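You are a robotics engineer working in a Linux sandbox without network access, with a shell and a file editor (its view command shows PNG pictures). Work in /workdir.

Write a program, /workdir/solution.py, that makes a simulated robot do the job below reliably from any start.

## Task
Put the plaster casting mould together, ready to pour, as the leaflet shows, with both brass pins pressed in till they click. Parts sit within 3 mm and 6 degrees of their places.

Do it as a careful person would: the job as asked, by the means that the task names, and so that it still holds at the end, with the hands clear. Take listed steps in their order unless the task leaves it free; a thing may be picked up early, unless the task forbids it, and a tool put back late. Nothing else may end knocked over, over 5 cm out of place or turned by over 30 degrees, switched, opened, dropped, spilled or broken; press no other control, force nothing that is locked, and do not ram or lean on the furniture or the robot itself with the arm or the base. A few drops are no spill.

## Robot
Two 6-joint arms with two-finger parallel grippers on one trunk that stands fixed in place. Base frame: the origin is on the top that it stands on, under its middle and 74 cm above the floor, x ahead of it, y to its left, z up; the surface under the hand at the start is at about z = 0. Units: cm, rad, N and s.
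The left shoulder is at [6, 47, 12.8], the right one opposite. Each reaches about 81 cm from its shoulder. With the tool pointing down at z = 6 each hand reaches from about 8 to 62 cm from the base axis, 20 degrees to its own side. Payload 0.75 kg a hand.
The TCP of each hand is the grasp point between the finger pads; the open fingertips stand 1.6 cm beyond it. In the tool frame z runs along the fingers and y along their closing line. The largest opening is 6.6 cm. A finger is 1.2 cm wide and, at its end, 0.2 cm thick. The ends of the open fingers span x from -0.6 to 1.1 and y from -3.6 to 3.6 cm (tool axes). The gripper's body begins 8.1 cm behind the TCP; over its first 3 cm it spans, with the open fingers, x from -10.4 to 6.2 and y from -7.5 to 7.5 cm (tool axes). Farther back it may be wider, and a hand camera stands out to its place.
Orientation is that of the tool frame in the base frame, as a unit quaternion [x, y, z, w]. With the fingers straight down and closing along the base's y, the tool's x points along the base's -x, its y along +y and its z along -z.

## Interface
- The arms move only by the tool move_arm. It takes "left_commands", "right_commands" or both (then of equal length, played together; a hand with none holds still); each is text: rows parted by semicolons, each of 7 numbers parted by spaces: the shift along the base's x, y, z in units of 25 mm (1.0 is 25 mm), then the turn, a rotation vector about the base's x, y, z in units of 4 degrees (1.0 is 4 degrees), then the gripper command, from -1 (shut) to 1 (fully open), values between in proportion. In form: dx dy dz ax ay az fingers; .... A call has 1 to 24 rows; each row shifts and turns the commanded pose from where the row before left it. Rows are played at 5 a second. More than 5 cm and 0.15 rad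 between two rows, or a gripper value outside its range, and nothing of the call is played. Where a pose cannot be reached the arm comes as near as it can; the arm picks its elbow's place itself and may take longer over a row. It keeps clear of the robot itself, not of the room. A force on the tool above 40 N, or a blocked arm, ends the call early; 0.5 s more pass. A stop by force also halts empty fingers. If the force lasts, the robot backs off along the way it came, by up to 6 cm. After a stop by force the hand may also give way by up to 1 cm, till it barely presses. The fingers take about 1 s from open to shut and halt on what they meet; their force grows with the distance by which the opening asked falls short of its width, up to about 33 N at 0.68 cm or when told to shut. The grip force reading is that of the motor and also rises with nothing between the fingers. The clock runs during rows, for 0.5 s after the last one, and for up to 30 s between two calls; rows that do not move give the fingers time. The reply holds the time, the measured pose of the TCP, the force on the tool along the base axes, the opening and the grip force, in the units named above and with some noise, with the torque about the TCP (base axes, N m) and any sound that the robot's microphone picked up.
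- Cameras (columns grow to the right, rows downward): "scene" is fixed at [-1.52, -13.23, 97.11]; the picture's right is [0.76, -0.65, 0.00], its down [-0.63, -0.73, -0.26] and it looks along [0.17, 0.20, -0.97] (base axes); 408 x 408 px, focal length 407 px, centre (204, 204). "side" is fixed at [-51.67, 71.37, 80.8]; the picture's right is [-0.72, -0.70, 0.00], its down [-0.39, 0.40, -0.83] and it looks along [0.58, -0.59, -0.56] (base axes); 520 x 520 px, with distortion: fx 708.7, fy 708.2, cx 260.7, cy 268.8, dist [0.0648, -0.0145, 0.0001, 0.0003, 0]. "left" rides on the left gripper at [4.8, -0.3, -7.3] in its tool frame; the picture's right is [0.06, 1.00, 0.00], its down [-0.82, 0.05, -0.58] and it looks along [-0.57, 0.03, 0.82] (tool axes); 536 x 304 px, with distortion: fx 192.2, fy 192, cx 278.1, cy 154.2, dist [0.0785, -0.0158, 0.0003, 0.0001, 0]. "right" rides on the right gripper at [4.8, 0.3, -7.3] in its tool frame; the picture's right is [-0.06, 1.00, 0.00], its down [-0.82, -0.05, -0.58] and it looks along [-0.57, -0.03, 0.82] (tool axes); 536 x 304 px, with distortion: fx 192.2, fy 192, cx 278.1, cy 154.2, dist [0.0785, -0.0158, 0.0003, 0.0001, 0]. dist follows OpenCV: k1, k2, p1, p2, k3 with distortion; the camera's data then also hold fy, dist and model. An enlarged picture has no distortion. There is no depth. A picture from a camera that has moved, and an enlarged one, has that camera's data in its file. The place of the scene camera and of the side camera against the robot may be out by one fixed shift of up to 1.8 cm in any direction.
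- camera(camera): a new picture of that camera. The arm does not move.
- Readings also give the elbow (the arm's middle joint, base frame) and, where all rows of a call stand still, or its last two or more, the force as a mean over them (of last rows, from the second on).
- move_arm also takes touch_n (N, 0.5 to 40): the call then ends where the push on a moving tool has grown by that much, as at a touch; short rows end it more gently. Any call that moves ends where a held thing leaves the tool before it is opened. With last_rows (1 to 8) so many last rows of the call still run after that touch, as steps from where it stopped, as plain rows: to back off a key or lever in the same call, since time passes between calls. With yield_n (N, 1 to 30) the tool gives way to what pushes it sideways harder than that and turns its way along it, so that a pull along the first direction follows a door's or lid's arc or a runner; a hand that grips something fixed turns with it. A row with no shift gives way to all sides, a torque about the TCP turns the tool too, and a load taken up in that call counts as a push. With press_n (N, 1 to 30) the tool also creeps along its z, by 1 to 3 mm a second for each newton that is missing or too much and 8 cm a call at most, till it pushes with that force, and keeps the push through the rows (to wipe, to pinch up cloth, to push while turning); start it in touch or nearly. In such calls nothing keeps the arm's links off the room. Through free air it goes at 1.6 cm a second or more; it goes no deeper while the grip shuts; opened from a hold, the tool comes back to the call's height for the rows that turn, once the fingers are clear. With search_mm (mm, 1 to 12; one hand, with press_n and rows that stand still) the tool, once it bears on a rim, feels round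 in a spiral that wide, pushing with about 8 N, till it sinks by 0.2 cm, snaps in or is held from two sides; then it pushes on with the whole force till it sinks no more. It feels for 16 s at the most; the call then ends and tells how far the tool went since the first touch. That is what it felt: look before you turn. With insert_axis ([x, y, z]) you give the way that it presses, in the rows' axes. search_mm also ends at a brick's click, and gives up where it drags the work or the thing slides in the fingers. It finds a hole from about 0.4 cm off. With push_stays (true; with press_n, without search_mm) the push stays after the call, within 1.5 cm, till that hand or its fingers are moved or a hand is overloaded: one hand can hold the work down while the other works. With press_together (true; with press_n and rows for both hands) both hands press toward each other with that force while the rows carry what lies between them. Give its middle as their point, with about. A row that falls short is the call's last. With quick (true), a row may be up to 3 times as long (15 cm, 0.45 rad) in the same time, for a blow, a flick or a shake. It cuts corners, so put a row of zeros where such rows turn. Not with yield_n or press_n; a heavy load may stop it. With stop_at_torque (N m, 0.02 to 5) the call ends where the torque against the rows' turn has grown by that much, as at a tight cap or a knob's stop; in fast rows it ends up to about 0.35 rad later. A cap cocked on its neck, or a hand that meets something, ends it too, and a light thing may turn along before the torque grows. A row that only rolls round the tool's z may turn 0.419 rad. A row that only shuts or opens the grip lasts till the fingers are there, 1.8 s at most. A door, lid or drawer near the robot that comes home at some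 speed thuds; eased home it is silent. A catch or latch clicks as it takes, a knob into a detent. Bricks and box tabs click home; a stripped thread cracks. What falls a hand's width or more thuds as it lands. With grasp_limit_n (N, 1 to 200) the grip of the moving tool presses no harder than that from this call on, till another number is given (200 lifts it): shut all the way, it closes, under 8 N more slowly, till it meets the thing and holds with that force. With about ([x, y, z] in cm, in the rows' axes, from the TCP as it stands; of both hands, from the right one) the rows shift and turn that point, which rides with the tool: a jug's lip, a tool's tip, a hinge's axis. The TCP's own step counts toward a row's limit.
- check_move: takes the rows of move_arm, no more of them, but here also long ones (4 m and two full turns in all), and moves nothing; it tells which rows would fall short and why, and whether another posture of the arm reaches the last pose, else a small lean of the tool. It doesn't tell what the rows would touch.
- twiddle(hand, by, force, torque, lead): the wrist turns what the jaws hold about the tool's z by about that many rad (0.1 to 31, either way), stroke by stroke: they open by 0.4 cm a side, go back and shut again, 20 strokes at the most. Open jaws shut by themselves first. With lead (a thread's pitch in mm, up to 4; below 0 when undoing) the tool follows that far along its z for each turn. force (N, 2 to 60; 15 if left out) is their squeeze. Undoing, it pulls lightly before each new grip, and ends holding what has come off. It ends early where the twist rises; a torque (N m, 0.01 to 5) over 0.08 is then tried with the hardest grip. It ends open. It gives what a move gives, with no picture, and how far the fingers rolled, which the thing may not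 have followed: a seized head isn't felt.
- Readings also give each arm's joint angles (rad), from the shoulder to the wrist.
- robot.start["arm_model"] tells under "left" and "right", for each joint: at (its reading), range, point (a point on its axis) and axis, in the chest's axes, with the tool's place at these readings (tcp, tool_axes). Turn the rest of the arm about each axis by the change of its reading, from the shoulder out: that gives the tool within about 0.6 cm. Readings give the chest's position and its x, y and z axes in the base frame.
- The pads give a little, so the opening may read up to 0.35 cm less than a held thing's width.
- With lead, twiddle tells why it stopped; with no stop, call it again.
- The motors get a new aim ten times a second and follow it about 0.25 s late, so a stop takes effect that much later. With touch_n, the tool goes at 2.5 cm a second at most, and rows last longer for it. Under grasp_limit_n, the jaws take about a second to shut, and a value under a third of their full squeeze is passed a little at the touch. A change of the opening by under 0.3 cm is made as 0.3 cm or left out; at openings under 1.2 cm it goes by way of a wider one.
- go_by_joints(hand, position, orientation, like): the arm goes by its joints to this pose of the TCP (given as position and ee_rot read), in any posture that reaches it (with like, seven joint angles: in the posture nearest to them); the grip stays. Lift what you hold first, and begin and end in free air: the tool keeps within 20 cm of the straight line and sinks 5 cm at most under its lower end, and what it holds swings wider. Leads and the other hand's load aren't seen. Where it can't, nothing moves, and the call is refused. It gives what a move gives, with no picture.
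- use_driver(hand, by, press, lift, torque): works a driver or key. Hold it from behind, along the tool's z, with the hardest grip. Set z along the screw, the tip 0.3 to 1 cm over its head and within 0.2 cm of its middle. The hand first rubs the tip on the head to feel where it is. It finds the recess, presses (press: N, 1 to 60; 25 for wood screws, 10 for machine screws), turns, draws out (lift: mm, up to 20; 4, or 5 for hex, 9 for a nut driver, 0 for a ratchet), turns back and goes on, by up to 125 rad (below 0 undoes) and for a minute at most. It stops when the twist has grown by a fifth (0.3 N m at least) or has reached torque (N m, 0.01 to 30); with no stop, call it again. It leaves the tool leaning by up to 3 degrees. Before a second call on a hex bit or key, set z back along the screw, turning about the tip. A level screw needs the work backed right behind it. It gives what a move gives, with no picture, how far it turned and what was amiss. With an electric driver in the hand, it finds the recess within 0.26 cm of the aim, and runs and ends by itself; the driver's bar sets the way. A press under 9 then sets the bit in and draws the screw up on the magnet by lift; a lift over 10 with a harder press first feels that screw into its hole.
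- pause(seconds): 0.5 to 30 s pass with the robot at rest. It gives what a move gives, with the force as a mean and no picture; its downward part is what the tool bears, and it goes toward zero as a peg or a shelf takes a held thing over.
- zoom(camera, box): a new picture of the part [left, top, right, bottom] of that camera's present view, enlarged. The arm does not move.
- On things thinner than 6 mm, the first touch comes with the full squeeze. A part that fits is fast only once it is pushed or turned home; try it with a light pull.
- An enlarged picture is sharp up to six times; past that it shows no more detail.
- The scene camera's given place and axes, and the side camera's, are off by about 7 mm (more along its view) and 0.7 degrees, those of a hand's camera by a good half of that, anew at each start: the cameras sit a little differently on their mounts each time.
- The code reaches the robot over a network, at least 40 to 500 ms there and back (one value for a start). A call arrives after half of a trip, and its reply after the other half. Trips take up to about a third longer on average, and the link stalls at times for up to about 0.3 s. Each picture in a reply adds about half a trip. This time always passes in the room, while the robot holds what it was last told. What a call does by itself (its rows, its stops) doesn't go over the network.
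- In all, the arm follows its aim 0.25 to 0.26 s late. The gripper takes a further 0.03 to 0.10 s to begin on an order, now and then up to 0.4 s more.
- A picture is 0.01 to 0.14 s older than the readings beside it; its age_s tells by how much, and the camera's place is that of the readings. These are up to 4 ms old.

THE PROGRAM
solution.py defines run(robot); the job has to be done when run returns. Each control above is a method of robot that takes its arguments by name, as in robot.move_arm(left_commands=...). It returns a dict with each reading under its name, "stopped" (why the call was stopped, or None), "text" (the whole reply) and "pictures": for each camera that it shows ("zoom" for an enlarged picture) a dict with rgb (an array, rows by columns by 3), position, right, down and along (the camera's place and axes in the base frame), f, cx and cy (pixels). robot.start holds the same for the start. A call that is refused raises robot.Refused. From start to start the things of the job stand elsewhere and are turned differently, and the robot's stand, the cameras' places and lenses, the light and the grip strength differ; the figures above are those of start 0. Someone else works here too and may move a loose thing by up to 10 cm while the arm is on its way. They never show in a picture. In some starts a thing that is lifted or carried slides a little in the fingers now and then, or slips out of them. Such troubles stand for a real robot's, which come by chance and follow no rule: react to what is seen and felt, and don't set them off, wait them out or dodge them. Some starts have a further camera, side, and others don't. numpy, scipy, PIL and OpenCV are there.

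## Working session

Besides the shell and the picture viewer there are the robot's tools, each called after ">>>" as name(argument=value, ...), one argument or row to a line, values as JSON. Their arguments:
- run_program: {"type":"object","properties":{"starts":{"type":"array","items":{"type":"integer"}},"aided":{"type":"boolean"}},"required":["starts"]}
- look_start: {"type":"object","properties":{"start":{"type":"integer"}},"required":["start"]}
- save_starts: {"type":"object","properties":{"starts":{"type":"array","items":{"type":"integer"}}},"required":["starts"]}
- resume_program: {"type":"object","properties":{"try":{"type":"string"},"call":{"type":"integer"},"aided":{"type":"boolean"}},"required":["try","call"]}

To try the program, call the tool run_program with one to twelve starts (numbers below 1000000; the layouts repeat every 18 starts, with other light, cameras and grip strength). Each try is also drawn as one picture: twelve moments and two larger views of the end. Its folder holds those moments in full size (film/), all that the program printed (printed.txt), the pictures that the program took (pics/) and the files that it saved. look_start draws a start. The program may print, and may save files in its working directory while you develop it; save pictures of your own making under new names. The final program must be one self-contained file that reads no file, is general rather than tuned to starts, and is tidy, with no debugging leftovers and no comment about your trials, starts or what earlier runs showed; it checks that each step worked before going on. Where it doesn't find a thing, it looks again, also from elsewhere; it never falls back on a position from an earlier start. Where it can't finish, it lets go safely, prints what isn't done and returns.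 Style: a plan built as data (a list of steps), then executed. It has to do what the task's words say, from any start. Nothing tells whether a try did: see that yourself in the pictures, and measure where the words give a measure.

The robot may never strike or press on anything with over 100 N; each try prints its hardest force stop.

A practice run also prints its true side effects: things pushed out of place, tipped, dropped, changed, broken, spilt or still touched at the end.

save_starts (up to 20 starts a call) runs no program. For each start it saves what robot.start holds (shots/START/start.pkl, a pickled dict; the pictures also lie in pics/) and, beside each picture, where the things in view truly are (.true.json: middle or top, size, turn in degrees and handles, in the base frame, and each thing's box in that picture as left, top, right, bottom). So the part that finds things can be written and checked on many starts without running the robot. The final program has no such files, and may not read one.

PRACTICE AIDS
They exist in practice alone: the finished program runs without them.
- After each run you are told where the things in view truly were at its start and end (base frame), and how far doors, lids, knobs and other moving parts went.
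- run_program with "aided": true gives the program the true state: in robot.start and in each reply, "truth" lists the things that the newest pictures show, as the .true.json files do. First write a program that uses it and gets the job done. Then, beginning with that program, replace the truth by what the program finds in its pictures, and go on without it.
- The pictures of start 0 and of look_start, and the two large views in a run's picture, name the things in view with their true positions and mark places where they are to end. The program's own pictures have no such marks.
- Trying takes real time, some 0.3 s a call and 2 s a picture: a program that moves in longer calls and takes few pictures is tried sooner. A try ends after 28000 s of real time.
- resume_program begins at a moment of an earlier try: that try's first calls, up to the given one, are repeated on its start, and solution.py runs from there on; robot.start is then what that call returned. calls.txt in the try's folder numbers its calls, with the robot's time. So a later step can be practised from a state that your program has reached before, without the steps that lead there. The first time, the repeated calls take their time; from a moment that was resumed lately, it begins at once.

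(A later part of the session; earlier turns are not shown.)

```bash
cd /workdir && cat src/40_*
```

```text
# ------------------------------------------------------------------ what is known of where things are

class Trouble(Exception):
    """Something did not go as meant."""


def carry_twist(pose):
    """The matrix that takes a twist in a frame's own axes to one about the origin."""
    rot = pose[:3, :3]
    return np.block([[rot, np.cross(pose[:3, 3], rot.T).T], [np.zeros((3, 3)), rot]])


class Belief:
    """One Kalman filter over the errors of all cameras, joints and things, six to a node."""

    def __init__(self):
        self.nodes, self.covariance = [], np.zeros((0, 0))

    def add(self, node, covariance):
        node.belief, node.slot = self, slice(6 * len(self.nodes), 6 * len(self.nodes) + 6)
        self.nodes.append(node)
        self.covariance = np.pad(self.covariance, (0, 6))
        self.covariance[node.slot, node.slot] = covariance
        return node

    def slopes(self, node, about, seen_from=None):
        """How the errors twist a node about a point, relative to another node or to the room."""
        slopes = np.zeros((6, len(self.covariance)))
        for sign, link in ((1, node), (-1, seen_from)):
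            while link is not None:
                slopes[:, link.slot] += sign * link.twists()
                link = link.parent
        return carry_twist(shift(-np.asarray(about))) @ slopes

    def doubt(self, slopes):
        return slopes @ self.covariance @ slopes.T

    def restate(self, node, slopes):
        """Let a node's errors be from now on these sums of the present ones."""
        change = np.eye(len(self.covariance))
        change[node.slot] = slopes
        self.covariance = change @ self.covariance @ change.T

    def absorb(self, slopes, before, mean, after):
        """Take in that a quantity, with covariance `before`, has turned out as `mean` with covariance `after`."""
        gain = self.covariance @ slopes.T @ np.linalg.inv(before)
        self.covariance -= gain @ (before - after) @ gain.T
        self.covariance = (self.covariance + self.covariance.T) / 2
        for node in self.nodes:
            node.correct(gain[node.slot] @ mean)

    def measure(self, slopes, values, noise):
        noise = np.diag(np.broadcast_to(noise, len(values)) ** 2.0)
        self.absorb(slopes, self.doubt(slopes) + noise, values, np.zeros_like(noise))


class Node:
    """A frame whose pose is estimated, in the room or riding on a parent."""

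    def __init__(self, local, parent=None):
        self.local, self.parent = local, parent

    @property
    def pose(self):
        return self.local if self.parent is None else self.parent.pose @ self.local

    def twists(self):
        return carry_twist(self.pose)

    def correct(self, error):
        self.local = self.local @ twisted(error, np.zeros(3))

    def loosen(self, covariance, at):
        """Allow that it has moved by a twist about the origin of frame `at`, in that frame's axes."""
        into = carry_twist(inverse(self.pose) @ at)
        self.belief.covariance[self.slot, self.slot] += into @ covariance @ into.T

    def ride_on(self, parent):
        pose = self.pose
        self.belief.restate(self, carry_twist(inverse(pose)) @ self.belief.slopes(self, np.zeros(3), parent))
        self.parent, self.local = parent, pose if parent is None else inverse(parent.pose) @ pose

    def displace(self, motion):
        """Move the frame by a known motion in its own axes."""
        self.belief.restate(self, carry_twist(inverse(motion)) @ np.eye(len(self.belief.covariance))[self.slot])
        self.local = self.local @ motion


# ------------------------------------------------------------------ the arms

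JOINT_AXES = (2, 1, 1, 2, 1, 2)
JOINT_STEPS = np.array([(0, 0, 0), (0, 0, 0), (5.955, 0, 30), (0, 0, 20), (0, 0, 10), (0, 0, 20)])
JOINT_RANGE = np.array([(-1.05, 1.32), (-1.2, 1.15), (0.5, 2.95), (-2.95, 2.95), (0.28, 2.12), (-2.97, 2.97)])
PARKED = np.array([-0.45, 0.0, 1.45, 0.0, 1.69, -0.45])


class Arm:
    """An arm with soft joints. `q` is what its motors read, `aim` what they are told, `offsets` their errors."""
    parent = None

    def __init__(self, robot, name):
        self.robot, self.name = robot, name
        side = 1 if name == "right" else -1
        self.signs = np.array([side, 1, 1, side, 1, side])
        self.shoulder = np.array([6, -47 * side, 12.8])
        self.offsets, self.play, self.slack = np.zeros(6), np.full(6, 0.004), np.zeros(6)
        self.jaws, self.held, self.clicked = 1.0, None, False
        self.read(robot.start)
        self.aim = self.q

    def frames(self, q):
        """The frame after each joint; the last one is the tool's."""
        angles = q * self.signs
        frames, pose = [], shift(self.shoulder)
        for k, axis in enumerate(JOINT_AXES):
            step = np.tile(shift(JOINT_STEPS[k]), angles.shape[:-1] + (1, 1))
            a, b = (axis + 1) % 3, (axis + 2) % 3
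            step[..., a, a] = step[..., b, b] = np.cos(angles[..., k])
            step[..., b, a] = np.sin(angles[..., k])
            step[..., a, b] = -step[..., b, a]
            pose = pose @ step
            frames.append(pose)
        return frames

    def solve(self, poses):
        """The joint angles that put the tool at poses."""
        wrist = poses[..., :3, 3] - 20 * poses[..., :3, 2] - self.shoulder
        upper, crook = np.hypot(5.955, 30), np.arctan2(5.955, 30)
        bend = np.arccos(np.clip((np.sum(wrist ** 2, -1) - upper ** 2 - 900) / (60 * upper), -1, 1))
        lean = (np.arctan2(np.hypot(wrist[..., 0], wrist[..., 1]), wrist[..., 2])
                - np.arctan2(30 * np.sin(bend), upper + 30 * np.cos(bend)))
        q = np.zeros(poses.shape[:-2] + (6,))
        q[..., 0] = np.arctan2(wrist[..., 1], wrist[..., 0]) * self.signs[0]
        q[..., 1], q[..., 2] = lean - crook, bend + crook
        rot = inverse(self.frames(q)[2]) @ poses
        q[..., 3] = np.arctan2(rot[..., 1, 2], rot[..., 0, 2]) * self.signs[3]
        q[..., 4] = np.arccos(np.clip(rot[..., 2, 2], -1, 1))
        q[..., 5] = np.arctan2(rot[..., 2, 1], -rot[..., 2, 0]) * self.signs[5]
        return q

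    def readings_at(self, poses):
        return self.solve(poses) - self.offsets

    def pose_at(self, q):
        return self.frames(q + self.offsets)[5]

    @property
    def pose(self):
        return self.pose_at(self.q)

    def twists(self):
        frames = self.frames(self.q + self.offsets)
        return np.array([carry_twist(f)[:, 3 + axis] for f, axis in zip(frames, JOINT_AXES)]).T * self.signs

    def correct(self, error):
        self.offsets = self.offsets + error

    def loosen(self, angles):
        self.belief.covariance[self.slot, self.slot] += np.diag(np.broadcast_to(angles, 6) ** 2)

    def fingers(self, shapes):
        return [(shape, self.pose @ shift(0, side * self.width / 2, 0)) for shape, side in zip(shapes, SIDES)]

    def read(self, reply):
        pose = self.frames(np.delete(reply[f"{self.name}_joint angles"], 2))[5]
        pose[:3, 3] = reply[f"{self.name}_position"]
        self.q, self.width = self.solve(pose), reply[f"{self.name}_gripper_width"]
        self.lift_force = reply.get(f"{self.name}_mean force", reply[f"{self.name}_ft_force"])[2]
        self.clicked |= "click" in reply["text"]

    def send(self, aims, rest=2, **options):
        """Play a row for each of the joint aims, then some that stand still."""
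        aims = np.array([self.aim, *aims])
        aims = np.vstack([aims, np.tile(aims[-1], (rest, 1))])
        self.loosen(np.sqrt(np.abs(np.diff(aims, axis=0)).sum()) * np.array([4, 4, 4, 8, 8, 8]) * 1e-4)
        while len(aims) > 1:
            poses = self.frames(aims[:25])[5]
            rows = np.c_[np.diff(poses[:, :3, 3], axis=0) / 2.5, rotvec_of(poses[1:] @ inverse(poses[:-1])) / (4 * DEG)]
            text = ";".join(" ".join(f"{value:.5f}" for value in (*row, self.jaws)) for row in rows)
            reply = self.robot.move_arm(**{f"{self.name}_commands": text}, **options)
            self.read(reply)
            for step in np.diff(aims[:25], axis=0):
                self.slack = np.clip(self.slack + step / self.play, -1, 1)
            self.aim, aims = aims[len(rows)], aims[24:]
            if reply["stopped"] or np.abs(self.aim - self.q).max() > 0.25:
                self.aim, self.slack = self.q, np.zeros(6)
                raise Trouble(f"the {self.name} arm was stopped: {reply['stopped'] or 'it fell short'}")

    def paced(self, corners, pace):
        """Joint angles, one set a row, along straight legs between corners, starting and ending gently."""
        fine = np.vstack([np.linspace(a, b, 20) for a, b in zip(corners[:-1], corners[1:])])
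        poses = self.frames(fine)[5]
        lengths = np.max([np.linalg.norm(np.diff(poses[:, :3, 3], axis=0), axis=1) / 3.2,
                          np.linalg.norm(rotvec_of(poses[1:] @ inverse(poses[:-1])), axis=1) / 0.1,
                          np.abs(np.diff(fine, axis=0)).max(1) / 0.12], axis=0)
        covered = np.r_[0, np.cumsum(lengths)] / pace
        rows = np.arange(int(covered[-1]) + 1 + 2 * (covered[-1] > 1))
        shares = np.cumsum(np.minimum(np.minimum(rows + 1, len(rows) - rows), 3))
        return np.array([np.interp(shares / shares[-1] * covered[-1], covered, joint) for joint in fine.T]).T

    def follow(self, corners, pace=1.0, since=None):
        """Pass through joint readings, taking up each joint's play where it turns back.

        What the joints lack of `since`, their present readings unless given, is made up on the way.
        """
        anchor = self.q if since is None else since
        lag, slack, aims = self.aim - anchor, self.slack, []
        for q in self.paced([anchor, *corners], pace):
            going = np.abs(q - anchor) > 0.0007
            wanted = np.where(going, np.sign(q - anchor), slack)
            lag, slack, anchor = lag + (wanted - slack) * self.play, wanted, np.where(going, q, anchor)
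            aims.append(q + lag)
        self.send(aims)
        self.slack = slack

    def glide(self, pose, pace=0.5):
        """Move the tool along a straight line."""
        start = self.pose
        shares = np.linspace(0, 1, 2 + int(gap(start, pose)[0]))[1:]
        corners = self.readings_at(np.array([blend(start, pose, share) for share in shares]))
        if np.abs(np.diff([self.q, *corners], axis=0)).max() > 0.5 or posture_room(corners).min() < -0.04:
            raise Trouble(f"the {self.name} arm cannot go straight there")
        self.follow(corners, pace)

    def settle(self, pose, within=0.05, point=TIP, tries=7):
        """Bring the tool to a pose, until a point that rides on it is close to its place."""
        for _ in range(tries):
            miss = np.linalg.norm(moved(pose, point) - moved(self.pose, point))
            if miss < within and gap(pose, self.pose)[1] < 0.01 + within / 10:
                return
            self.glide(pose)

    def set_jaws(self, opening, **options):
        jaws = 2 * opening / WIDEST - 1
        if abs(jaws - self.jaws) > 0.01:
            self.jaws = jaws
            self.send([], rest=4, **options)

    def take_over(self):
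        """Rise, with a known aim from here on."""
        self.aim = self.solve(shift(0, 0, 3) @ self.pose)
        pose = self.frames(self.aim)[5]
        self.read(self.robot.go_by_joints(hand=self.name, position=pose[:3, 3].tolist(),
                                          orientation=Rotation.from_matrix(pose[:3, :3]).as_quat().tolist()))

    def feel_play(self):
        """Rock all joints to and fro to learn how far each trails its aim."""
        lags, middle = [], self.aim
        for way in (1, -1, 1):
            self.send(self.paced([self.aim, middle + 0.04 * way], 0.4))
            lags.append(self.aim - self.q)
        self.play = np.clip(0.9 * (lags[0] + lags[2] - 2 * lags[1]) / 4, 0.0005, 0.02)


def posture_room(q):
    """How far each posture is from the nearest end of a joint's working range."""
    return np.minimum(q - JOINT_RANGE[:, 0], JOINT_RANGE[:, 1] - q).min(-1)
```

```bash
cd /workdir && cat src/50_*
```

```text
# ------------------------------------------------------------------ the lie of the table

CELL = 0.25
MAP_X, MAP_Y = np.arange(-20, 95, CELL), np.arange(-80, 80, CELL)
MAP_POINTS = grid(MAP_X, MAP_Y).reshape(len(MAP_X), len(MAP_Y), 2)
WORK_AREA = np.array([(-7, -56), (78, 50)])
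POLE = Shape([lathe([(4.5, 0), (4.5, 9)], sides=16),
              np.vstack([ring(2.6, 9, sides=12), ring(3.2, 70, (-14, 0), sides=12)])], step=5)
PEDESTAL = Shape([lathe([(10.5, 0), (10.5, 2.2)], sides=16), lathe([(6.5, 0), (6.5, 17)], sides=16)], step=5)
LEAFLET_STAND = Shape([[(x, y, z) for x in (-21, 21) for y, z in ((-9.65, 0), (-9.65, 0.5), (5.4, 26.5), (9.7, 0))]],
                      step=5)
CLOTH_TINT = ((-2.0, -0.15), (-1.0, 2.0))


def map_cells(points):
    return tuple(np.clip(np.rint((points[..., k] - axis[0]) / CELL).astype(int), 0, len(axis) - 1)
                 for k, axis in enumerate((MAP_X, MAP_Y)))


def raise_heights(heights, shape, pose):
    for solid, planes in zip(shape.solids, shape.planes):
        rows, cols = map_cells(moved(pose, solid))
        part = np.s_[rows.min():rows.max() + 1, cols.min():cols.max() + 1]
        planes = planes @ inverse(pose)
        rise = np.where(np.abs(planes[:, 2]) < 1e-6, 1e-6, planes[:, 2])
        levels = (0.03 * (1 - rise ** 2) - planes[:, 3] - MAP_POINTS[part] @ planes[:, :2].T) / rise
        top, bottom = levels[..., rise > 0].min(-1), levels[..., rise < 0].max(-1)
        heights[part] = np.maximum(heights[part], np.where(top >= bottom, top, 0))


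class Terrain:
    """A height map that tells how much room there is round points."""
    REACHES = np.array([-1, 0, 1, 2, 3, 4, 6, 8, 12, 16, 22, 30])

    def __init__(self, heights):
        self.heights = heights
        kernels = [cv2.getStructuringElement(form, (3, 3)) for form in (cv2.MORPH_CROSS, cv2.MORPH_RECT)]
        grown = itertools.accumulate(range(self.REACHES[-1]), lambda h, k: cv2.dilate(h, kernels[k % 2]),
                                     initial=heights)
        layers = [layer for k, layer in enumerate(grown) if k in self.REACHES]
        self.layers = np.stack([cv2.erode(heights, kernels[0])] + layers, -1)
        self.least = np.r_[-np.inf, (self.REACHES[:-1] + 0.5) * CELL].astype(np.float32)

    def room(self, points):
        above = points[..., 2:].astype(np.float32) - self.layers[map_cells(points)]
        return np.maximum(above, self.least).min(-1)


# ------------------------------------------------------------------ the things on it, and the cameras

GOOD_MATCH = 0.42
HALF_SEARCHES = [[(down, ALL_ROUND) for down in downs] for downs in (
    [-Z, (0.2, 0, -1)], [(0.12, 0.18, -1), (0.12, -0.18, -1), (-0.2, 0, -1)], [down for down, _ in HALF.rests[1:]])]


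class Thing(Node):
    def __init__(self, kind, pose):
        super().__init__(pose)
        self.kind, self.goal = kind, None

    @property
    def middle(self):
        return moved(self.pose, self.kind.shape.centre)

    @property
    def item(self):
        return self.kind.shape, self.pose

    def may_have_moved(self, shifts, turns):
        self.loosen(spread(shifts, turns), shift(self.middle))


class Camera(Node):
    def __init__(self, robot, name, arm=None):
        picture = robot.start["pictures"][name]
        self.robot, self.name, self.white = robot, name, None
        self.size, self.lens = np.array(picture["rgb"].shape[1::-1]), View.of(picture)
        self.mount = inverse(arm.pose) @ self.lens.pose if arm else self.lens.pose
        super().__init__(self.mount, arm)

    def current(self, view):
        view.pose, view.white = self.pose, self.white
        return view

    def picture(self):
        view = View.of(self.robot.camera(camera=self.name)["pictures"][self.name])
        if self.parent:
            self.parent.q = self.parent.solve(view.pose @ inverse(self.mount))
        return self.current(view)

    def close_up(self, point, reach):
        """A picture that shows at least `reach` round a point, enlarged unless the camera rides on a hand."""
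        if self.parent:
            return self.picture()
        lens = self.current(self.lens)
        half = np.clip(reach * lens.pixels_per_cm(point), self.size[0] / 12, self.size.min() / 2 - 1)
        middle = np.clip(lens.project(point) + (self.size - lens.size) / 2, half + 0.5, self.size - half - 0.5)
        reply = self.robot.zoom(camera=self.name, box=np.r_[middle - half, middle + half].tolist())
        return self.current(View.of(reply["pictures"]["zoom"]))

    def mosaic(self):
        """The whole work area in one sharp picture."""
        view = self.picture()
        detail = view.pixels_per_cm(np.r_[WORK_AREA.mean(0), 0])
        whole, side = view.cut((0, 0), view.size, 8.5 / detail), self.size[0] * detail / 8.5
        area = view.project(np.insert(grid(*np.linspace(*WORK_AREA, 20).T), 2, 0, axis=1))
        area = area[view.contains(area)]
        counts = np.ceil(np.ptp(area, axis=0) / side).astype(int)
        for pixel in grid(*map(np.linspace, area.min(0) + side / 2, area.max(0) - side / 2, counts)):
            if np.any(np.abs(area - pixel).max(1) < side / 2):
                spot = view.on_level(pixel, 0)
                whole.paste(self.close_up(spot, 0.52 * side / view.pixels_per_cm(spot)))
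        return whole


class World:
    def __init__(self, robot):
        self.belief, self.things = Belief(), []
        self.cloth = np.zeros(MAP_POINTS.shape[:2], np.float32)
        self.arms = [self.belief.add(Arm(robot, name), spread(0.012, 0.04)) for name in ("right", "left")]
        self.fixed = [self.belief.add(Camera(robot, name), spread(1.3, 0.012))
                      for name in ("scene", "side") if name in robot.start["pictures"]]
        for arm in self.arms:
            arm.camera = self.belief.add(Camera(robot, arm.name, arm), spread((0.25, 0.25, 0.5), 0.005))

    def all_of(self, kind):
        return [thing for thing in self.things if thing.kind is kind]

    @property
    def foot(self):
        return self.all_of(FOOT)[0]

    @property
    def board(self):
        return self.all_of(BOARD)[0]

    def fixtures(self):
        return [(POLE, np.eye(4))] + [(PEDESTAL, shift(arm.shoulder * (1, 1, 0))) for arm in self.arms]

    def heights(self, without=()):
        heights = np.zeros_like(self.cloth)
        for thing in self.things:
            if thing not in without and thing.parent not in self.arms:
                raise_heights(heights, LEAFLET_STAND if thing.kind is LEAFLET else thing.kind.shape, thing.pose)
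            if thing.kind is BOARD:
                for *seat, radius in SEATS[PIN] + SEATS[FUNNEL]:
                    heights[np.linalg.norm(MAP_POINTS - moved(thing.pose, seat)[:2], axis=2) < radius] = seat[2]
        return heights

    def ground(self):
        return self.heights([thing for thing in self.things if thing.kind not in (BOARD, FOOT)])

    def obstacles(self, without=()):
        heights = np.maximum(self.heights(without), self.cloth)
        for item in self.fixtures():
            raise_heights(heights, *item)
        return heights

    def screens(self, camera, without=()):
        """All that may stand in a camera's way."""
        screens = [(*thing.item, 0.0 if thing.kind in (BOARD, FOOT) else 0.04)
                   for thing in self.things if thing not in without]
        for arm in self.arms:
            frames = arm.frames(arm.q + arm.offsets)
            screens += [(*item, 0.06) for item in arm.fingers(FINGERS) if arm not in without]
            if arm is not camera.parent:
                screens += [(PALM, frames[5], 0.3), (LINK, frames[1], 0.3), (LINK, frames[2], 0.3)]
        return screens + [(POLE, np.eye(4), 0.0)]

    # -------------------------------------------------------------- following things that are known

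    def align(self, camera, view, node, items, screens, detail):
        """Lay items that ride on a node over a picture. Gives the motion, and what to tell the belief."""
        view = camera.current(view)
        corners = np.vstack([moved(pose, shape.corners) for shape, pose in items])
        edges = expected_edges(view, items, screens)
        if edges.weights.sum() < 25:
            return None, None
        about = edges.points.mean(0)
        slopes = self.belief.slopes(node, about, camera)
        doubt = self.belief.doubt(slopes) + spread(0.025, 0.003)
        across = np.c_[view.pose[:3, :2].T, np.zeros((2, 3))]
        sideways = across @ doubt @ across.T
        wander, start = 3 * np.sqrt(np.linalg.eigvalsh(sideways)[-1]), np.zeros(6)
        if wander * view.pixels_per_cm(about) > 10 and wander * detail > 3:
            patch, inside = view.patch(about, wander + 1.3 * np.linalg.norm(edges.points - about, axis=1).max(), detail)
            reach = int(wander * detail)
            score = slide_edges(heading_maps(patch) * inside, expected_edges(patch, items, screens), reach)
            shifts = grid(*[np.arange(-reach, reach + 1) / detail] * 2)[:, ::-1]
            pulls = shifts @ np.linalg.inv(sideways)
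            start = doubt @ across.T @ pulls[np.argmax(score.ravel() - 0.01 * np.sum(pulls * shifts, 1))]
        pixels, border = view.project(corners), wander * view.pixels_per_cm(about) + 30
        part = view.cut(pixels.min(0) - border, pixels.max(0) + border, min(1, 20 / view.pixels_per_cm(about)))
        slope = pixel_slopes(part, expected_edges(part, items, screens), about)
        reach = 3 * np.sqrt(np.mean(np.sum(slope @ doubt * slope, 1))) + 3
        twist, after = fit([part], items, doubt, about, screens, start, min(reach, 8 if start.any() else 12))
        return twisted(twist, about), (slopes, doubt, twist, after)

    def observe(self, camera, view, thing):
        """Correct the belief by a picture of a thing. Tells whether it is there, or None if it is out of sight."""
        screens = self.screens(camera, [thing])
        motion, news = self.align(camera, view, thing, [thing.item], screens, thing.kind.detail)
        if motion is None:
            return None
        score, seen = quality(view, thing.kind, motion @ thing.pose, screens)
        _, doubt, twist, _ = news
        if score < GOOD_MATCH or twist @ np.linalg.solve(doubt, twist) > 40:
            return None if seen < 0.3 else False
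        self.belief.absorb(*news)
        if thing.kind is FOOT and seen > 0.5:
            on, _ = tint_spots(camera.current(view), *thing.item, screens)
            camera.white = np.median(sample(view.rgb, on[None])[0], axis=0).astype(np.float32)
        return True

    def refit(self, camera, view, thing, poses):
        """Observe a thing that may be at any of some poses, starting from the one that the picture bears out best."""
        screens, local, scores = self.screens(camera, [thing]), thing.local, []
        guesses = [local @ inverse(thing.pose) @ pose for pose in poses]
        for thing.local in guesses:
            motion, _ = self.align(camera, view, thing, [thing.item], screens, thing.kind.detail)
            scores.append(0 if motion is None else quality(view, thing.kind, motion @ thing.pose, screens)[0])
        thing.local = guesses[np.argmax(scores)]
        return self.observe(camera, view, thing)

    def review(self, camera, view, without=()):
        """Observe all that a picture shows well, and forget loose parts that it shows to be gone."""
        for thing in list(self.things):
            sharp = camera.current(view).pixels_per_cm(thing.middle) > 0.7 * thing.kind.detail
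            if sharp and thing not in without and thing.kind is not LEAFLET and thing.parent not in self.arms:
                if self.observe(camera, view, thing) is False and thing.kind in PARTS and not camera.parent:
                    self.forget(thing)

    def observe_fingers(self, arm, view):
        blades, screens = arm.fingers(BLADES), []
        motion, news = self.align(arm.camera, view, arm, blades, screens, 8.0)
        if agreement(view, [(shape, motion @ pose) for shape, pose in blades])[0] > 0.6:
            self.belief.absorb(*news)

    def look(self, things, cameras):
        """Look at things with cameras. Tells for each whether it is where it is thought to be (None: unseen)."""
        verdicts = [[] for _ in things]
        for camera in cameras:
            points = np.vstack([moved(thing.pose, thing.kind.shape.inner) for thing in things])
            shown = in_sight(camera.current(camera.lens), points, self.screens(camera, things))
            if shown.mean() < 0.05:
                continue
            middle = (points.min(0) + points.max(0)) / 2
            view = camera.close_up(middle, np.linalg.norm(points - middle, axis=1).max() + 2)
            for thing, verdict in zip(things, verdicts):
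                verdict.append(self.observe(camera, view, thing))
        return [True if True in verdict else False if False in verdict else None for verdict in verdicts]

    def rest(self, thing):
        """Use that a thing rests on what is under it, and flat where it can."""
        kind = thing.kind
        ground = self.ground()
        down = -thing.pose[2, :3]
        if kind.is_round and abs(down[2]) < 0.99:
            thing.displace(turn(Z * np.arctan2(down[1], down[0])))
        tilt = levelling(kind, thing.pose)
        skin = np.vstack([kind.shape.corners, kind.shape.points])
        points = moved(turn(tilt, thing.middle) @ thing.pose, skin)
        levels = ground[map_cells(points[points[:, 2] < points[:, 2].min() + 0.15])]
        flat = np.ptp(levels) < 0.1 and np.linalg.norm(tilt) < (0.2 if kind.shape.radius < 3 else 0.08)
        if flat or not kind.grasps:
            height = {FOOT: BOARD_TOP, BOARD: 0, LEAFLET: 0.25}.get(kind, np.median(levels)) - points[:, 2].min()
            self.belief.measure(self.belief.slopes(thing, thing.middle)[2:5], np.r_[height, tilt[:2]],
                                (0.03, *[0.04 / kind.shape.radius] * 2))
        else:
            points = moved(thing.pose, skin)
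            gaps = points[:, 2] - cv2.erode(ground, np.ones((3, 3)))[map_cells(points)]
            self.belief.measure(self.belief.slopes(thing, points[gaps.argmin()])[2:3], -gaps.min(keepdims=True), 0.4)

    # -------------------------------------------------------------- finding things

    def missing(self):
        return [kind for kind, count in WANTED.items() if len(self.all_of(kind)) < count]

    def forget(self, thing):
        self.things.remove(thing)

    def is_free(self, kind, pose):
        """Whether a thing could be there without being in something that is known."""
        points = moved(pose, kind.shape.inner)
        solids = [({LEAFLET: LEAFLET_STAND, BOARD: BOARD.tinted}.get(thing.kind, thing.kind.shape), thing.pose)
                  for thing in self.things] + self.fixtures()
        return kind not in PARTS or all(np.mean(shape.distance(moved(inverse(at), points)) < 0) < 0.25
                                        for shape, at in solids)

    def ground_at(self, view, pixels):
        """Where the rays through pixels meet the foot, or else a level between the table's and the board's."""
        spots, tops = view.on_level(pixels, 0.8), view.on_level(pixels, BOARD_TOP + FOOT_TOP)
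        for foot in self.all_of(FOOT) if self.all_of(BOARD) else ():
            on_foot = FOOT.shape.distance(moved(inverse(foot.pose), tops - Z)) < 0
            spots[on_foot] = tops[on_foot]
        return spots

    def candidates(self, camera, view, kind, rests):
        """Spots in a picture where a thing of some kind may lie, best first."""
        found, kept, screens = [], [], self.screens(camera, self.all_of(BOARD) + self.all_of(FOOT))
        spacing = view.f * (0.12 if kind in (HALF, LEAFLET) else 0.2)
        for spot in self.ground_at(view, grid(*[np.arange(spacing / 3, n + spacing / 2, spacing) for n in view.size])):
            reach = 0.55 * spacing / view.pixels_per_cm(spot)
            near = np.all(np.abs(spot[:2] - np.clip(spot[:2], *WORK_AREA)) < reach)
            if kind in PARTS:
                near &= BOARD.shape.distance(moved(inverse(self.board.pose), spot[None]))[0] < reach + 16
            if near and (camera.parent is None or np.linalg.norm(spot - view.eye) < 45):
                found += seek(view, kind, ways_to_lie(kind, rests, spot), reach, places=3)
        for _, pose in sorted(found, key=lambda entry: -entry[0]):
            under = np.r_[moved(pose, kind.shape.centre)[:2], moved(pose, kind.shape.corners)[:, 2].min()]
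            spot = self.ground_at(view, view.project(under[None]))[0]
            pose = shift(spot - under) @ pose
            apart = all(np.linalg.norm(spot - other) > 0.7 * kind.shape.radius for other in kept)
            if apart and np.all(spot[:2] == np.clip(spot[:2], *WORK_AREA)) and self.is_free(kind, pose) \
                    and in_sight(view, moved(pose, kind.shape.inner), screens).mean() > 0.25:
                kept.append(spot)
                yield spot

    def adopt(self, camera, view, kind, pose, doubt):
        thing = self.belief.add(Thing(kind, pose), np.zeros((6, 6)))
        thing.ride_on(camera)
        self.belief.restate(thing, np.zeros((6, len(self.belief.covariance))))
        thing.ride_on(None)
        thing.may_have_moved(doubt, (kind.tilt / 2, kind.tilt / 2, 0.05))
        self.things.append(thing)
        self.observe(camera, view, thing)
        self.rest(thing)
        return thing

    def find_seated(self, camera, view, kind, poses):
        """Add things that a picture shows at any of some exact poses."""
        screens = self.screens(camera)
        for pose in poses:
            middle = moved(pose, kind.shape.centre)
            if kind in self.missing() and all(np.linalg.norm(thing.middle - middle) > 1.5 for thing in self.all_of(kind)):
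                twist, _ = fit([view], [(kind.shape, pose)], spread(0.1, 0.03), middle, screens, reach=5)
                pose = twisted(twist, middle) @ pose
                score, seen = quality(view, kind, pose, screens)
                if score > 0.55 and seen > 0.3:
                    self.adopt(camera, view, kind, pose, 0.2)

    def find(self, camera, view, kind):
        """Add the things of a kind that are missing, as far as a picture shows them."""
        if kind not in self.missing() or (kind in PARTS and not self.all_of(BOARD)):
            return
        view, enough = camera.current(view), 0.58 if kind.tint and kind in PARTS else 0.44
        for board in self.all_of(BOARD):
            self.find_seated(camera, view, kind, [board.pose @ shift(seat[:3]) for seat in SEATS.get(kind, ())])
        for rests in HALF_SEARCHES if kind is HALF else [kind.rests]:
            judged = []
            for spot in itertools.islice(self.candidates(camera, view, kind, rests), 7):
                if kind not in self.missing():
                    return
                screens = self.screens(camera, self.all_of(BOARD) + self.all_of(FOOT))
                score, pose = identify(view, kind, spot, rests, screens)
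                if 0.42 < score < 0.72 and view.pixels_per_cm(spot) < 2 * kind.detail and camera.parent is None:
                    score, pose = identify(camera.close_up(spot, 2 * kind.shape.radius), kind, spot, rests, screens)
                if score > enough + 0.12 and self.is_free(kind, pose):
                    self.adopt(camera, view, kind, pose, 1.0)
                elif score > enough:
                    judged.append((score, pose))
            for _, pose in sorted(judged, key=lambda entry: -entry[0]):
                if kind in self.missing() and self.is_free(kind, pose):
                    self.adopt(camera, view, kind, pose, 1.0)
            if kind not in self.missing():
                return

    def map_cloth(self, camera, view):
        """Take each big patch of cloth colour for a heap."""
        points = np.insert(MAP_POINTS, 2, 1.5, axis=2)
        cloth = sample(camera.current(view).likeness(CLOTH_TINT), view.project(points)) > 0.5
        for thing in self.all_of(CLAMP) + self.all_of(LEAFLET):
            cloth[cloth] = ~thing.kind.shape.hides(moved(inverse(thing.pose), view.eye),
                                                   moved(inverse(thing.pose), points[cloth] * (1, 1, 0.1)), grow=0.5)
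        cloth = cv2.morphologyEx(cloth.astype(np.uint8), cv2.MORPH_OPEN, np.ones((3, 3)))
        cloth = cv2.morphologyEx(cloth, cv2.MORPH_CLOSE, cv2.getStructuringElement(cv2.MORPH_ELLIPSE, (17, 17)))
        _, labels, stats, _ = cv2.connectedComponentsWithStats(cloth)
        cloth[stats[labels, cv2.CC_STAT_AREA] * CELL ** 2 < 25] = 0
        self.cloth = np.minimum(2 * CELL * cv2.distanceTransform(cloth, cv2.DIST_L2, 3), 12)
```

```bash
cd /workdir && cat src/60_* src/80_*
```

```text
# ------------------------------------------------------------------ choosing how to move

STAND_OFF, LIFT, RELAY_COST = 5.0, 4.0, 5.0
DOWN = turn(Y * np.pi)
ARM_BALLS = {1: np.array([(0, 0, 18, 3.6), (0, 0, 24, 3.6), (0, 0, 30, 3.6), (6, 0, 30, 3.8)]),
             2: np.array([(0, 0, z, 3.4) for z in (6, 12, 18, 24, 30)]), 5: PALM_BALLS}


@dataclass
class Goal:
    """A part's place on a base, how far above that it meets what takes it, and the heights it may be let go from.

    The place follows the parts that are to bear it, where these sit a little off their own.
    """
    base: Thing
    place: np.ndarray
    entry: float = 0.0
    drops: tuple = (0.0,)
    bearers: tuple = ()

    @property
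    def pose(self):
        spot = self.place[:3, 3]
        slips = [moved(thing.local @ inverse(thing.goal.place), spot) - spot for thing in self.bearers]
        return self.base.pose @ shift(np.mean(slips or [0 * spot], axis=0) * (1, 1, 0)) @ self.place

    @property
    def rise(self):
        return self.entry + 2.0


def raised(pose, height):
    return shift(0, 0, height) @ pose


def backed(pose, distance):
    return pose @ shift(0, 0, -distance)


def variants(kind):
    """The motions that leave a part looking the same."""
    spins = np.arange(0, 360, 15) * DEG if kind.is_round else [0]
    return np.array([twin @ turn(Z * spin) for twin in kind.twins for spin in spins])


def crowding(room, wanted):
    return np.where(room > -0.15, np.maximum(1 - room / wanted, 0) ** 2, np.inf)


class Space:
    """The room that an arm has among the things as they lie. A cost is infinite where a move cannot be made."""

    def __init__(self, arm, terrain):
        self.arm, self.terrain = arm, terrain

    def rooms(self, q, openings):
        """The least room round the fingers, and round the rest of the arm, in each posture."""
        frames = self.arm.frames(q + self.arm.offsets)
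        finger = FINGER_POINTS + np.multiply.outer(openings / 2, Y)[..., None, :]
        fingers = moved(frames[5], np.concatenate([finger, finger * (1, -1, 1)], -2))
        body = [(self.terrain.room(moved(frames[k], balls[:, :3])) - balls[:, 3]).min(-1)
                for k, balls in ARM_BALLS.items()]
        return self.terrain.room(fingers + 0.2 * Z).min(-1), np.min(body, axis=0)

    def rate(self, stages):
        """The cost of passing through stages, each a stack of tool poses with the openings of the fingers."""
        cost = np.where(stages[0][0][..., 2, 2] < 0.2, 0.0, np.inf)
        postures = np.zeros((len(stages), *cost.shape, 6))
        for q, (poses, _) in zip(postures, stages):
            live = np.isfinite(cost)
            q[live] = self.arm.readings_at(poses[live])
            sound = (posture_room(q) > 0) & (np.abs(q - postures[0]).max(-1) < 1)
            cost[~sound] = np.inf
        for q, (_, openings) in zip(postures, stages):
            live = np.isfinite(cost)
            fingers, body = self.rooms(q[live], np.broadcast_to(openings, cost.shape)[live])
            cost[live] = np.maximum(cost[live], 5 * crowding(fingers, 0.55) + 6 * crowding(body, 1.8))
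        return cost + np.max(strain(postures), axis=0)

    def rate_handling(self, tools, widths, openings, rise):
        """The cost of coming along the fingers to tool poses, shutting and rising; or of the reverse."""
        return self.rate([(backed(tools, back), openings) for back in (0, 1.5, 3, STAND_OFF)]
                         + [(raised(tools, up), widths) for up in (rise / 2, rise)])

    def rate_grasps(self, kind, grasps, poses, rise=LIFT):
        """The cost of handling a part at poses, for each of its variants and each grasp."""
        tools = (poses[..., None, :, :] @ variants(kind))[..., None, :, :] @ np.array([g.pose for g in grasps])
        widths, openings = np.array([(g.width, g.opening) for g in grasps]).T
        return self.rate_handling(tools, widths, openings, rise) + 0.4 * np.maximum(-tools[..., 2, 0], 0)

    def rate_goal(self, kind, grasps, goal):
        """The same at a goal, for each height from which the part is let go."""
        return np.array([self.rate_grasps(kind, grasps, raised(goal.pose, drop), goal.rise - drop) + 0.8 * drop
                         for drop in goal.drops])

    def viewpoints(self, point, distance):
        """Tool poses from which the hand's camera has a point before it, with their costs."""
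        ahead = moved(self.arm.camera.local, distance * unit((0, -0.3, 1)))
        poses = np.array([shift(point) @ turn(Z * heading) @ turn(Y * lean) @ DOWN @ shift(-ahead)
                          for heading, lean in grid(np.arange(0, 360, 20), np.arange(-20, 61, 20)) * DEG])
        return poses, self.rate([(poses, WIDEST), (raised(poses, -2.5), WIDEST)])

    def least_room(self, q):
        arm = self.arm
        fingers, body = self.rooms(q, np.array(arm.width))
        if arm.held is None:
            return np.minimum(fingers, body)
        skin = arm.held.kind.shape.points
        load = moved(arm.pose_at(q), moved(arm.held.local, skin[::1 + len(skin) // 80]))
        return np.min([fingers, body, self.terrain.room(load).min(-1)], axis=0)

    def route(self, goal):
        """Joint readings to pass through on a clear way to a posture."""
        arm, dice = self.arm, np.random.default_rng(0)
        ends = []
        for q in (arm.q, goal):
            higher = arm.readings_at(np.array([raised(arm.pose_at(q), up) for up in (0, 3, 7, 13)]))
            ends.append([q, *higher[1:][((posture_room(higher) > 0) & (np.abs(higher - q).max(1) < 1))[1:]]])
        bends = np.vstack([np.zeros(6), dice.normal((0, -0.2, -0.1, 0, 0, 0), (0.3, 0.25, 0.25, 0.1, 0.3, 0.1), (30, 6))])
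        paths = np.array([[arm.q, a, np.clip((a + b) / 2 + bend, *JOINT_RANGE.T), b, goal]
                          for a in ends[0] for b in ends[1] for bend in bends])
        lengths = np.linalg.norm(np.diff(paths, axis=1) * (1, 1, 1, 0.4, 0.5, 0.2), axis=2).sum(1)
        best = (-1.0, None)
        for path in paths[np.argsort(lengths)]:
            q = np.vstack([np.linspace(a, b, 2 + int(25 * np.abs(b - a).max())) for a, b in zip(path[:-1], path[1:])])
            room, tips = self.least_room(q), arm.pose_at(q)[:, :3, 3]
            wanted = np.min([0.7 * room[k] - 0.1 + 0.15 * np.linalg.norm(tips - tips[k], axis=1) for k in (0, -1)], 0)
            best = max(best, ((room - np.minimum(wanted, 2.2)).min(), path), key=lambda entry: entry[0])
            if best[0] >= 0:
                break
        if best[1] is None:
            raise Trouble(f"the {arm.name} arm has no clear way")
        return best[1][1:]


def strain(q):
    """The cost of postures near the ends of the joints' ranges, stretched far, or with a straight wrist."""
    return (crowding(posture_room(q), 0.06) + 1.5 * np.maximum(1 - (q[..., 2] - 0.5) / 0.5, 0) ** 2
            + 1.5 * np.maximum(1 - (q[..., 4] - 0.28) / 0.4, 0) ** 2)


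def best_index(costs):
    return np.unravel_index(np.argmin(costs), costs.shape)


@dataclass
class Transfer:
    """One carry of a part: by which arm and grasp, on which variant of it, and to where."""
    cost: float
    arm: Arm
    variant: np.ndarray
    grasp: Grasp
    goal: Goal


def resting_places(world, thing):
    """Poses on free parts of the board, spread over it, where a part can be set down between two carries."""
    kind, board = thing.kind, world.board
    spots = moved(board.pose, grid(np.arange(-30, 31, 2.0), np.arange(-9, 10, 2.0), [BOARD_TOP]))
    spots = spots[BOARD.shape.distance(moved(inverse(board.pose), spots) + 0.5 * Z) > 0.4]
    taken = (world.obstacles([thing]) > BOARD_TOP + 0.4).astype(np.uint8)
    room = CELL * cv2.distanceTransform(1 - taken, cv2.DIST_L2, 3)[map_cells(spots)]
    room -= np.linalg.norm(np.ptp(kind.shape.corners, axis=0)[:2]) / 2
    chosen = []
    while len(chosen) < 12 and room.max() > 1.5:
        chosen.append(spots[room.argmax()])
        room[np.linalg.norm(spots - chosen[-1], axis=1) < 5] = 0
    return np.array([shift(spot) @ pose for spot in chosen
                     for pose in resting_poses(kind, kind.rests[:kind.steady], 30 * DEG)]).reshape(-1, 4, 4)


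def plan_transfer(world, thing, goal, by_relay):
    """The best next carry of a part toward its goal: straight there, or by way of the board."""
    kind, terrain = thing.kind, Terrain(world.obstacles([thing]))
    spaces, flaws = [Space(arm, terrain) for arm in world.arms], np.array([g.cost for g in kind.grasps])
    take = np.array([space.rate_grasps(kind, kind.grasps, thing.pose) for space in spaces]) + flaws
    give = np.array([space.rate_goal(kind, kind.grasps, goal).min(axis=(0, 1)) for space in spaces])
    onward, stops = give, resting_places(world, thing) if by_relay else []
    if len(stops):
        there = np.array([space.rate_grasps(kind, kind.grasps, stops).min(1) for space in spaces])
        for _ in range(2):
            via = there + RELAY_COST + (there + flaws + onward[:, None]).min(axis=(0, 2))[:, None]
            onward = np.minimum(give, via.min(1))
    total = take + onward[:, None]
    hand, variant, grasp = best_index(total)
    if onward[hand, grasp] < give[hand, grasp]:
        goal = Goal(world.board, inverse(world.board.pose) @ stops[via[hand, :, grasp].argmin()])
    return Transfer(total.min(), world.arms[hand], variants(kind)[variant], kind.grasps[grasp], goal)


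# ------------------------------------------------------------------ the job

@dataclass(eq=False)
class Step:
    """One part to fit. `place` is its pose on the foot, `entry` how far above that it meets what takes it."""
    name: str
    kind: Kind
    place: np.ndarray
    entry: float
    drops: tuple = (0.0,)
    rests_on: Kind = FOOT
    clicks: bool = False


def on_foot(x, y, z, heading=0.0):
    return turn(Z * heading) @ shift(x, y, FOOT_TOP + z)


PLAN = [
    Step("first pin", PIN, on_foot(PIN_SPACING, 0, -2.0), entry=2.0, drops=(0.5, 1.0), clicks=True),
    Step("second pin", PIN, on_foot(-PIN_SPACING, 0, -2.0), entry=2.0, drops=(0.5, 1.0), clicks=True),
    Step("first half", HALF, on_foot(0, 0, 0), entry=2.0),
    Step("second half", HALF, on_foot(0, 0, 0, np.pi), entry=2.0),
    Step("first clamp", CLAMP, on_foot(0, 5.2, 1.75), entry=3.25, drops=(0.0, 0.8, 1.6, 2.4), rests_on=HALF),
    Step("second clamp", CLAMP, on_foot(0, -5.2, 1.75), entry=3.25, drops=(0.0, 0.8, 1.6, 2.4), rests_on=HALF),
    Step("collar", COLLAR, on_foot(0, 0, 9.55), entry=0.65, rests_on=HALF),
    Step("funnel", FUNNEL, on_foot(0, 0, 10.95), entry=1.8, rests_on=COLLAR),
]


class Job:
    def __init__(self, robot):
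        self.worker = Worker(robot)
        self.world, self.clicked = self.worker.world, set()

    def fitted(self, step):
        return next((thing for thing in self.world.things if thing.goal and thing.goal.place is step.place), None)

    def goal(self, step):
        bearers = tuple(thing for thing in self.world.all_of(step.rests_on) if thing.goal)
        return Goal(self.world.foot, step.place, step.entry, step.drops, bearers)

    def bring(self, step):
        world, worker = self.world, self.worker
        goal = self.goal(step)
        loose = [thing for thing in world.all_of(step.kind) if thing.parent is not world.foot]
        if not loose:
            worker.search([step.kind])
            return
        for by_relay in (False, True):
            transfer, thing = min(((plan_transfer(world, thing, goal, by_relay), thing) for thing in loose),
                                  key=lambda option: option[0].cost)
            if transfer.cost < 1.5 * RELAY_COST:
                break
        if not np.isfinite(transfer.cost):
            raise Trouble(f"no way was found to bring the {step.name}")
        worker.pick(thing, transfer)
        if transfer.arm.held:
            worker.put(transfer.arm, transfer.goal)
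            if transfer.goal is not goal:
                thing.goal = None
                thing.ride_on(None)
                world.rest(thing)

    def do(self, step):
        for _ in range(6):
            if self.fitted(step):
                break
            self.bring(step)
        thing = self.fitted(step)
        if step.clicks or (thing.pose - thing.goal.pose)[2, 3] > 0.2 and step.kind is CLAMP:
            self.worker.press(thing, 2.2 if step.clicks else 1.0)


def run(robot):
    job = Job(robot)
    job.worker.get_ready()
    job.worker.survey()
    for arm in job.world.arms[::-1]:
        job.worker.calibrate(arm)
    if job.world.missing():
        job.worker.search(job.world.missing())
    for step in PLAN:
        job.do(step)
    for arm in job.world.arms:
        job.worker.park(arm)
```

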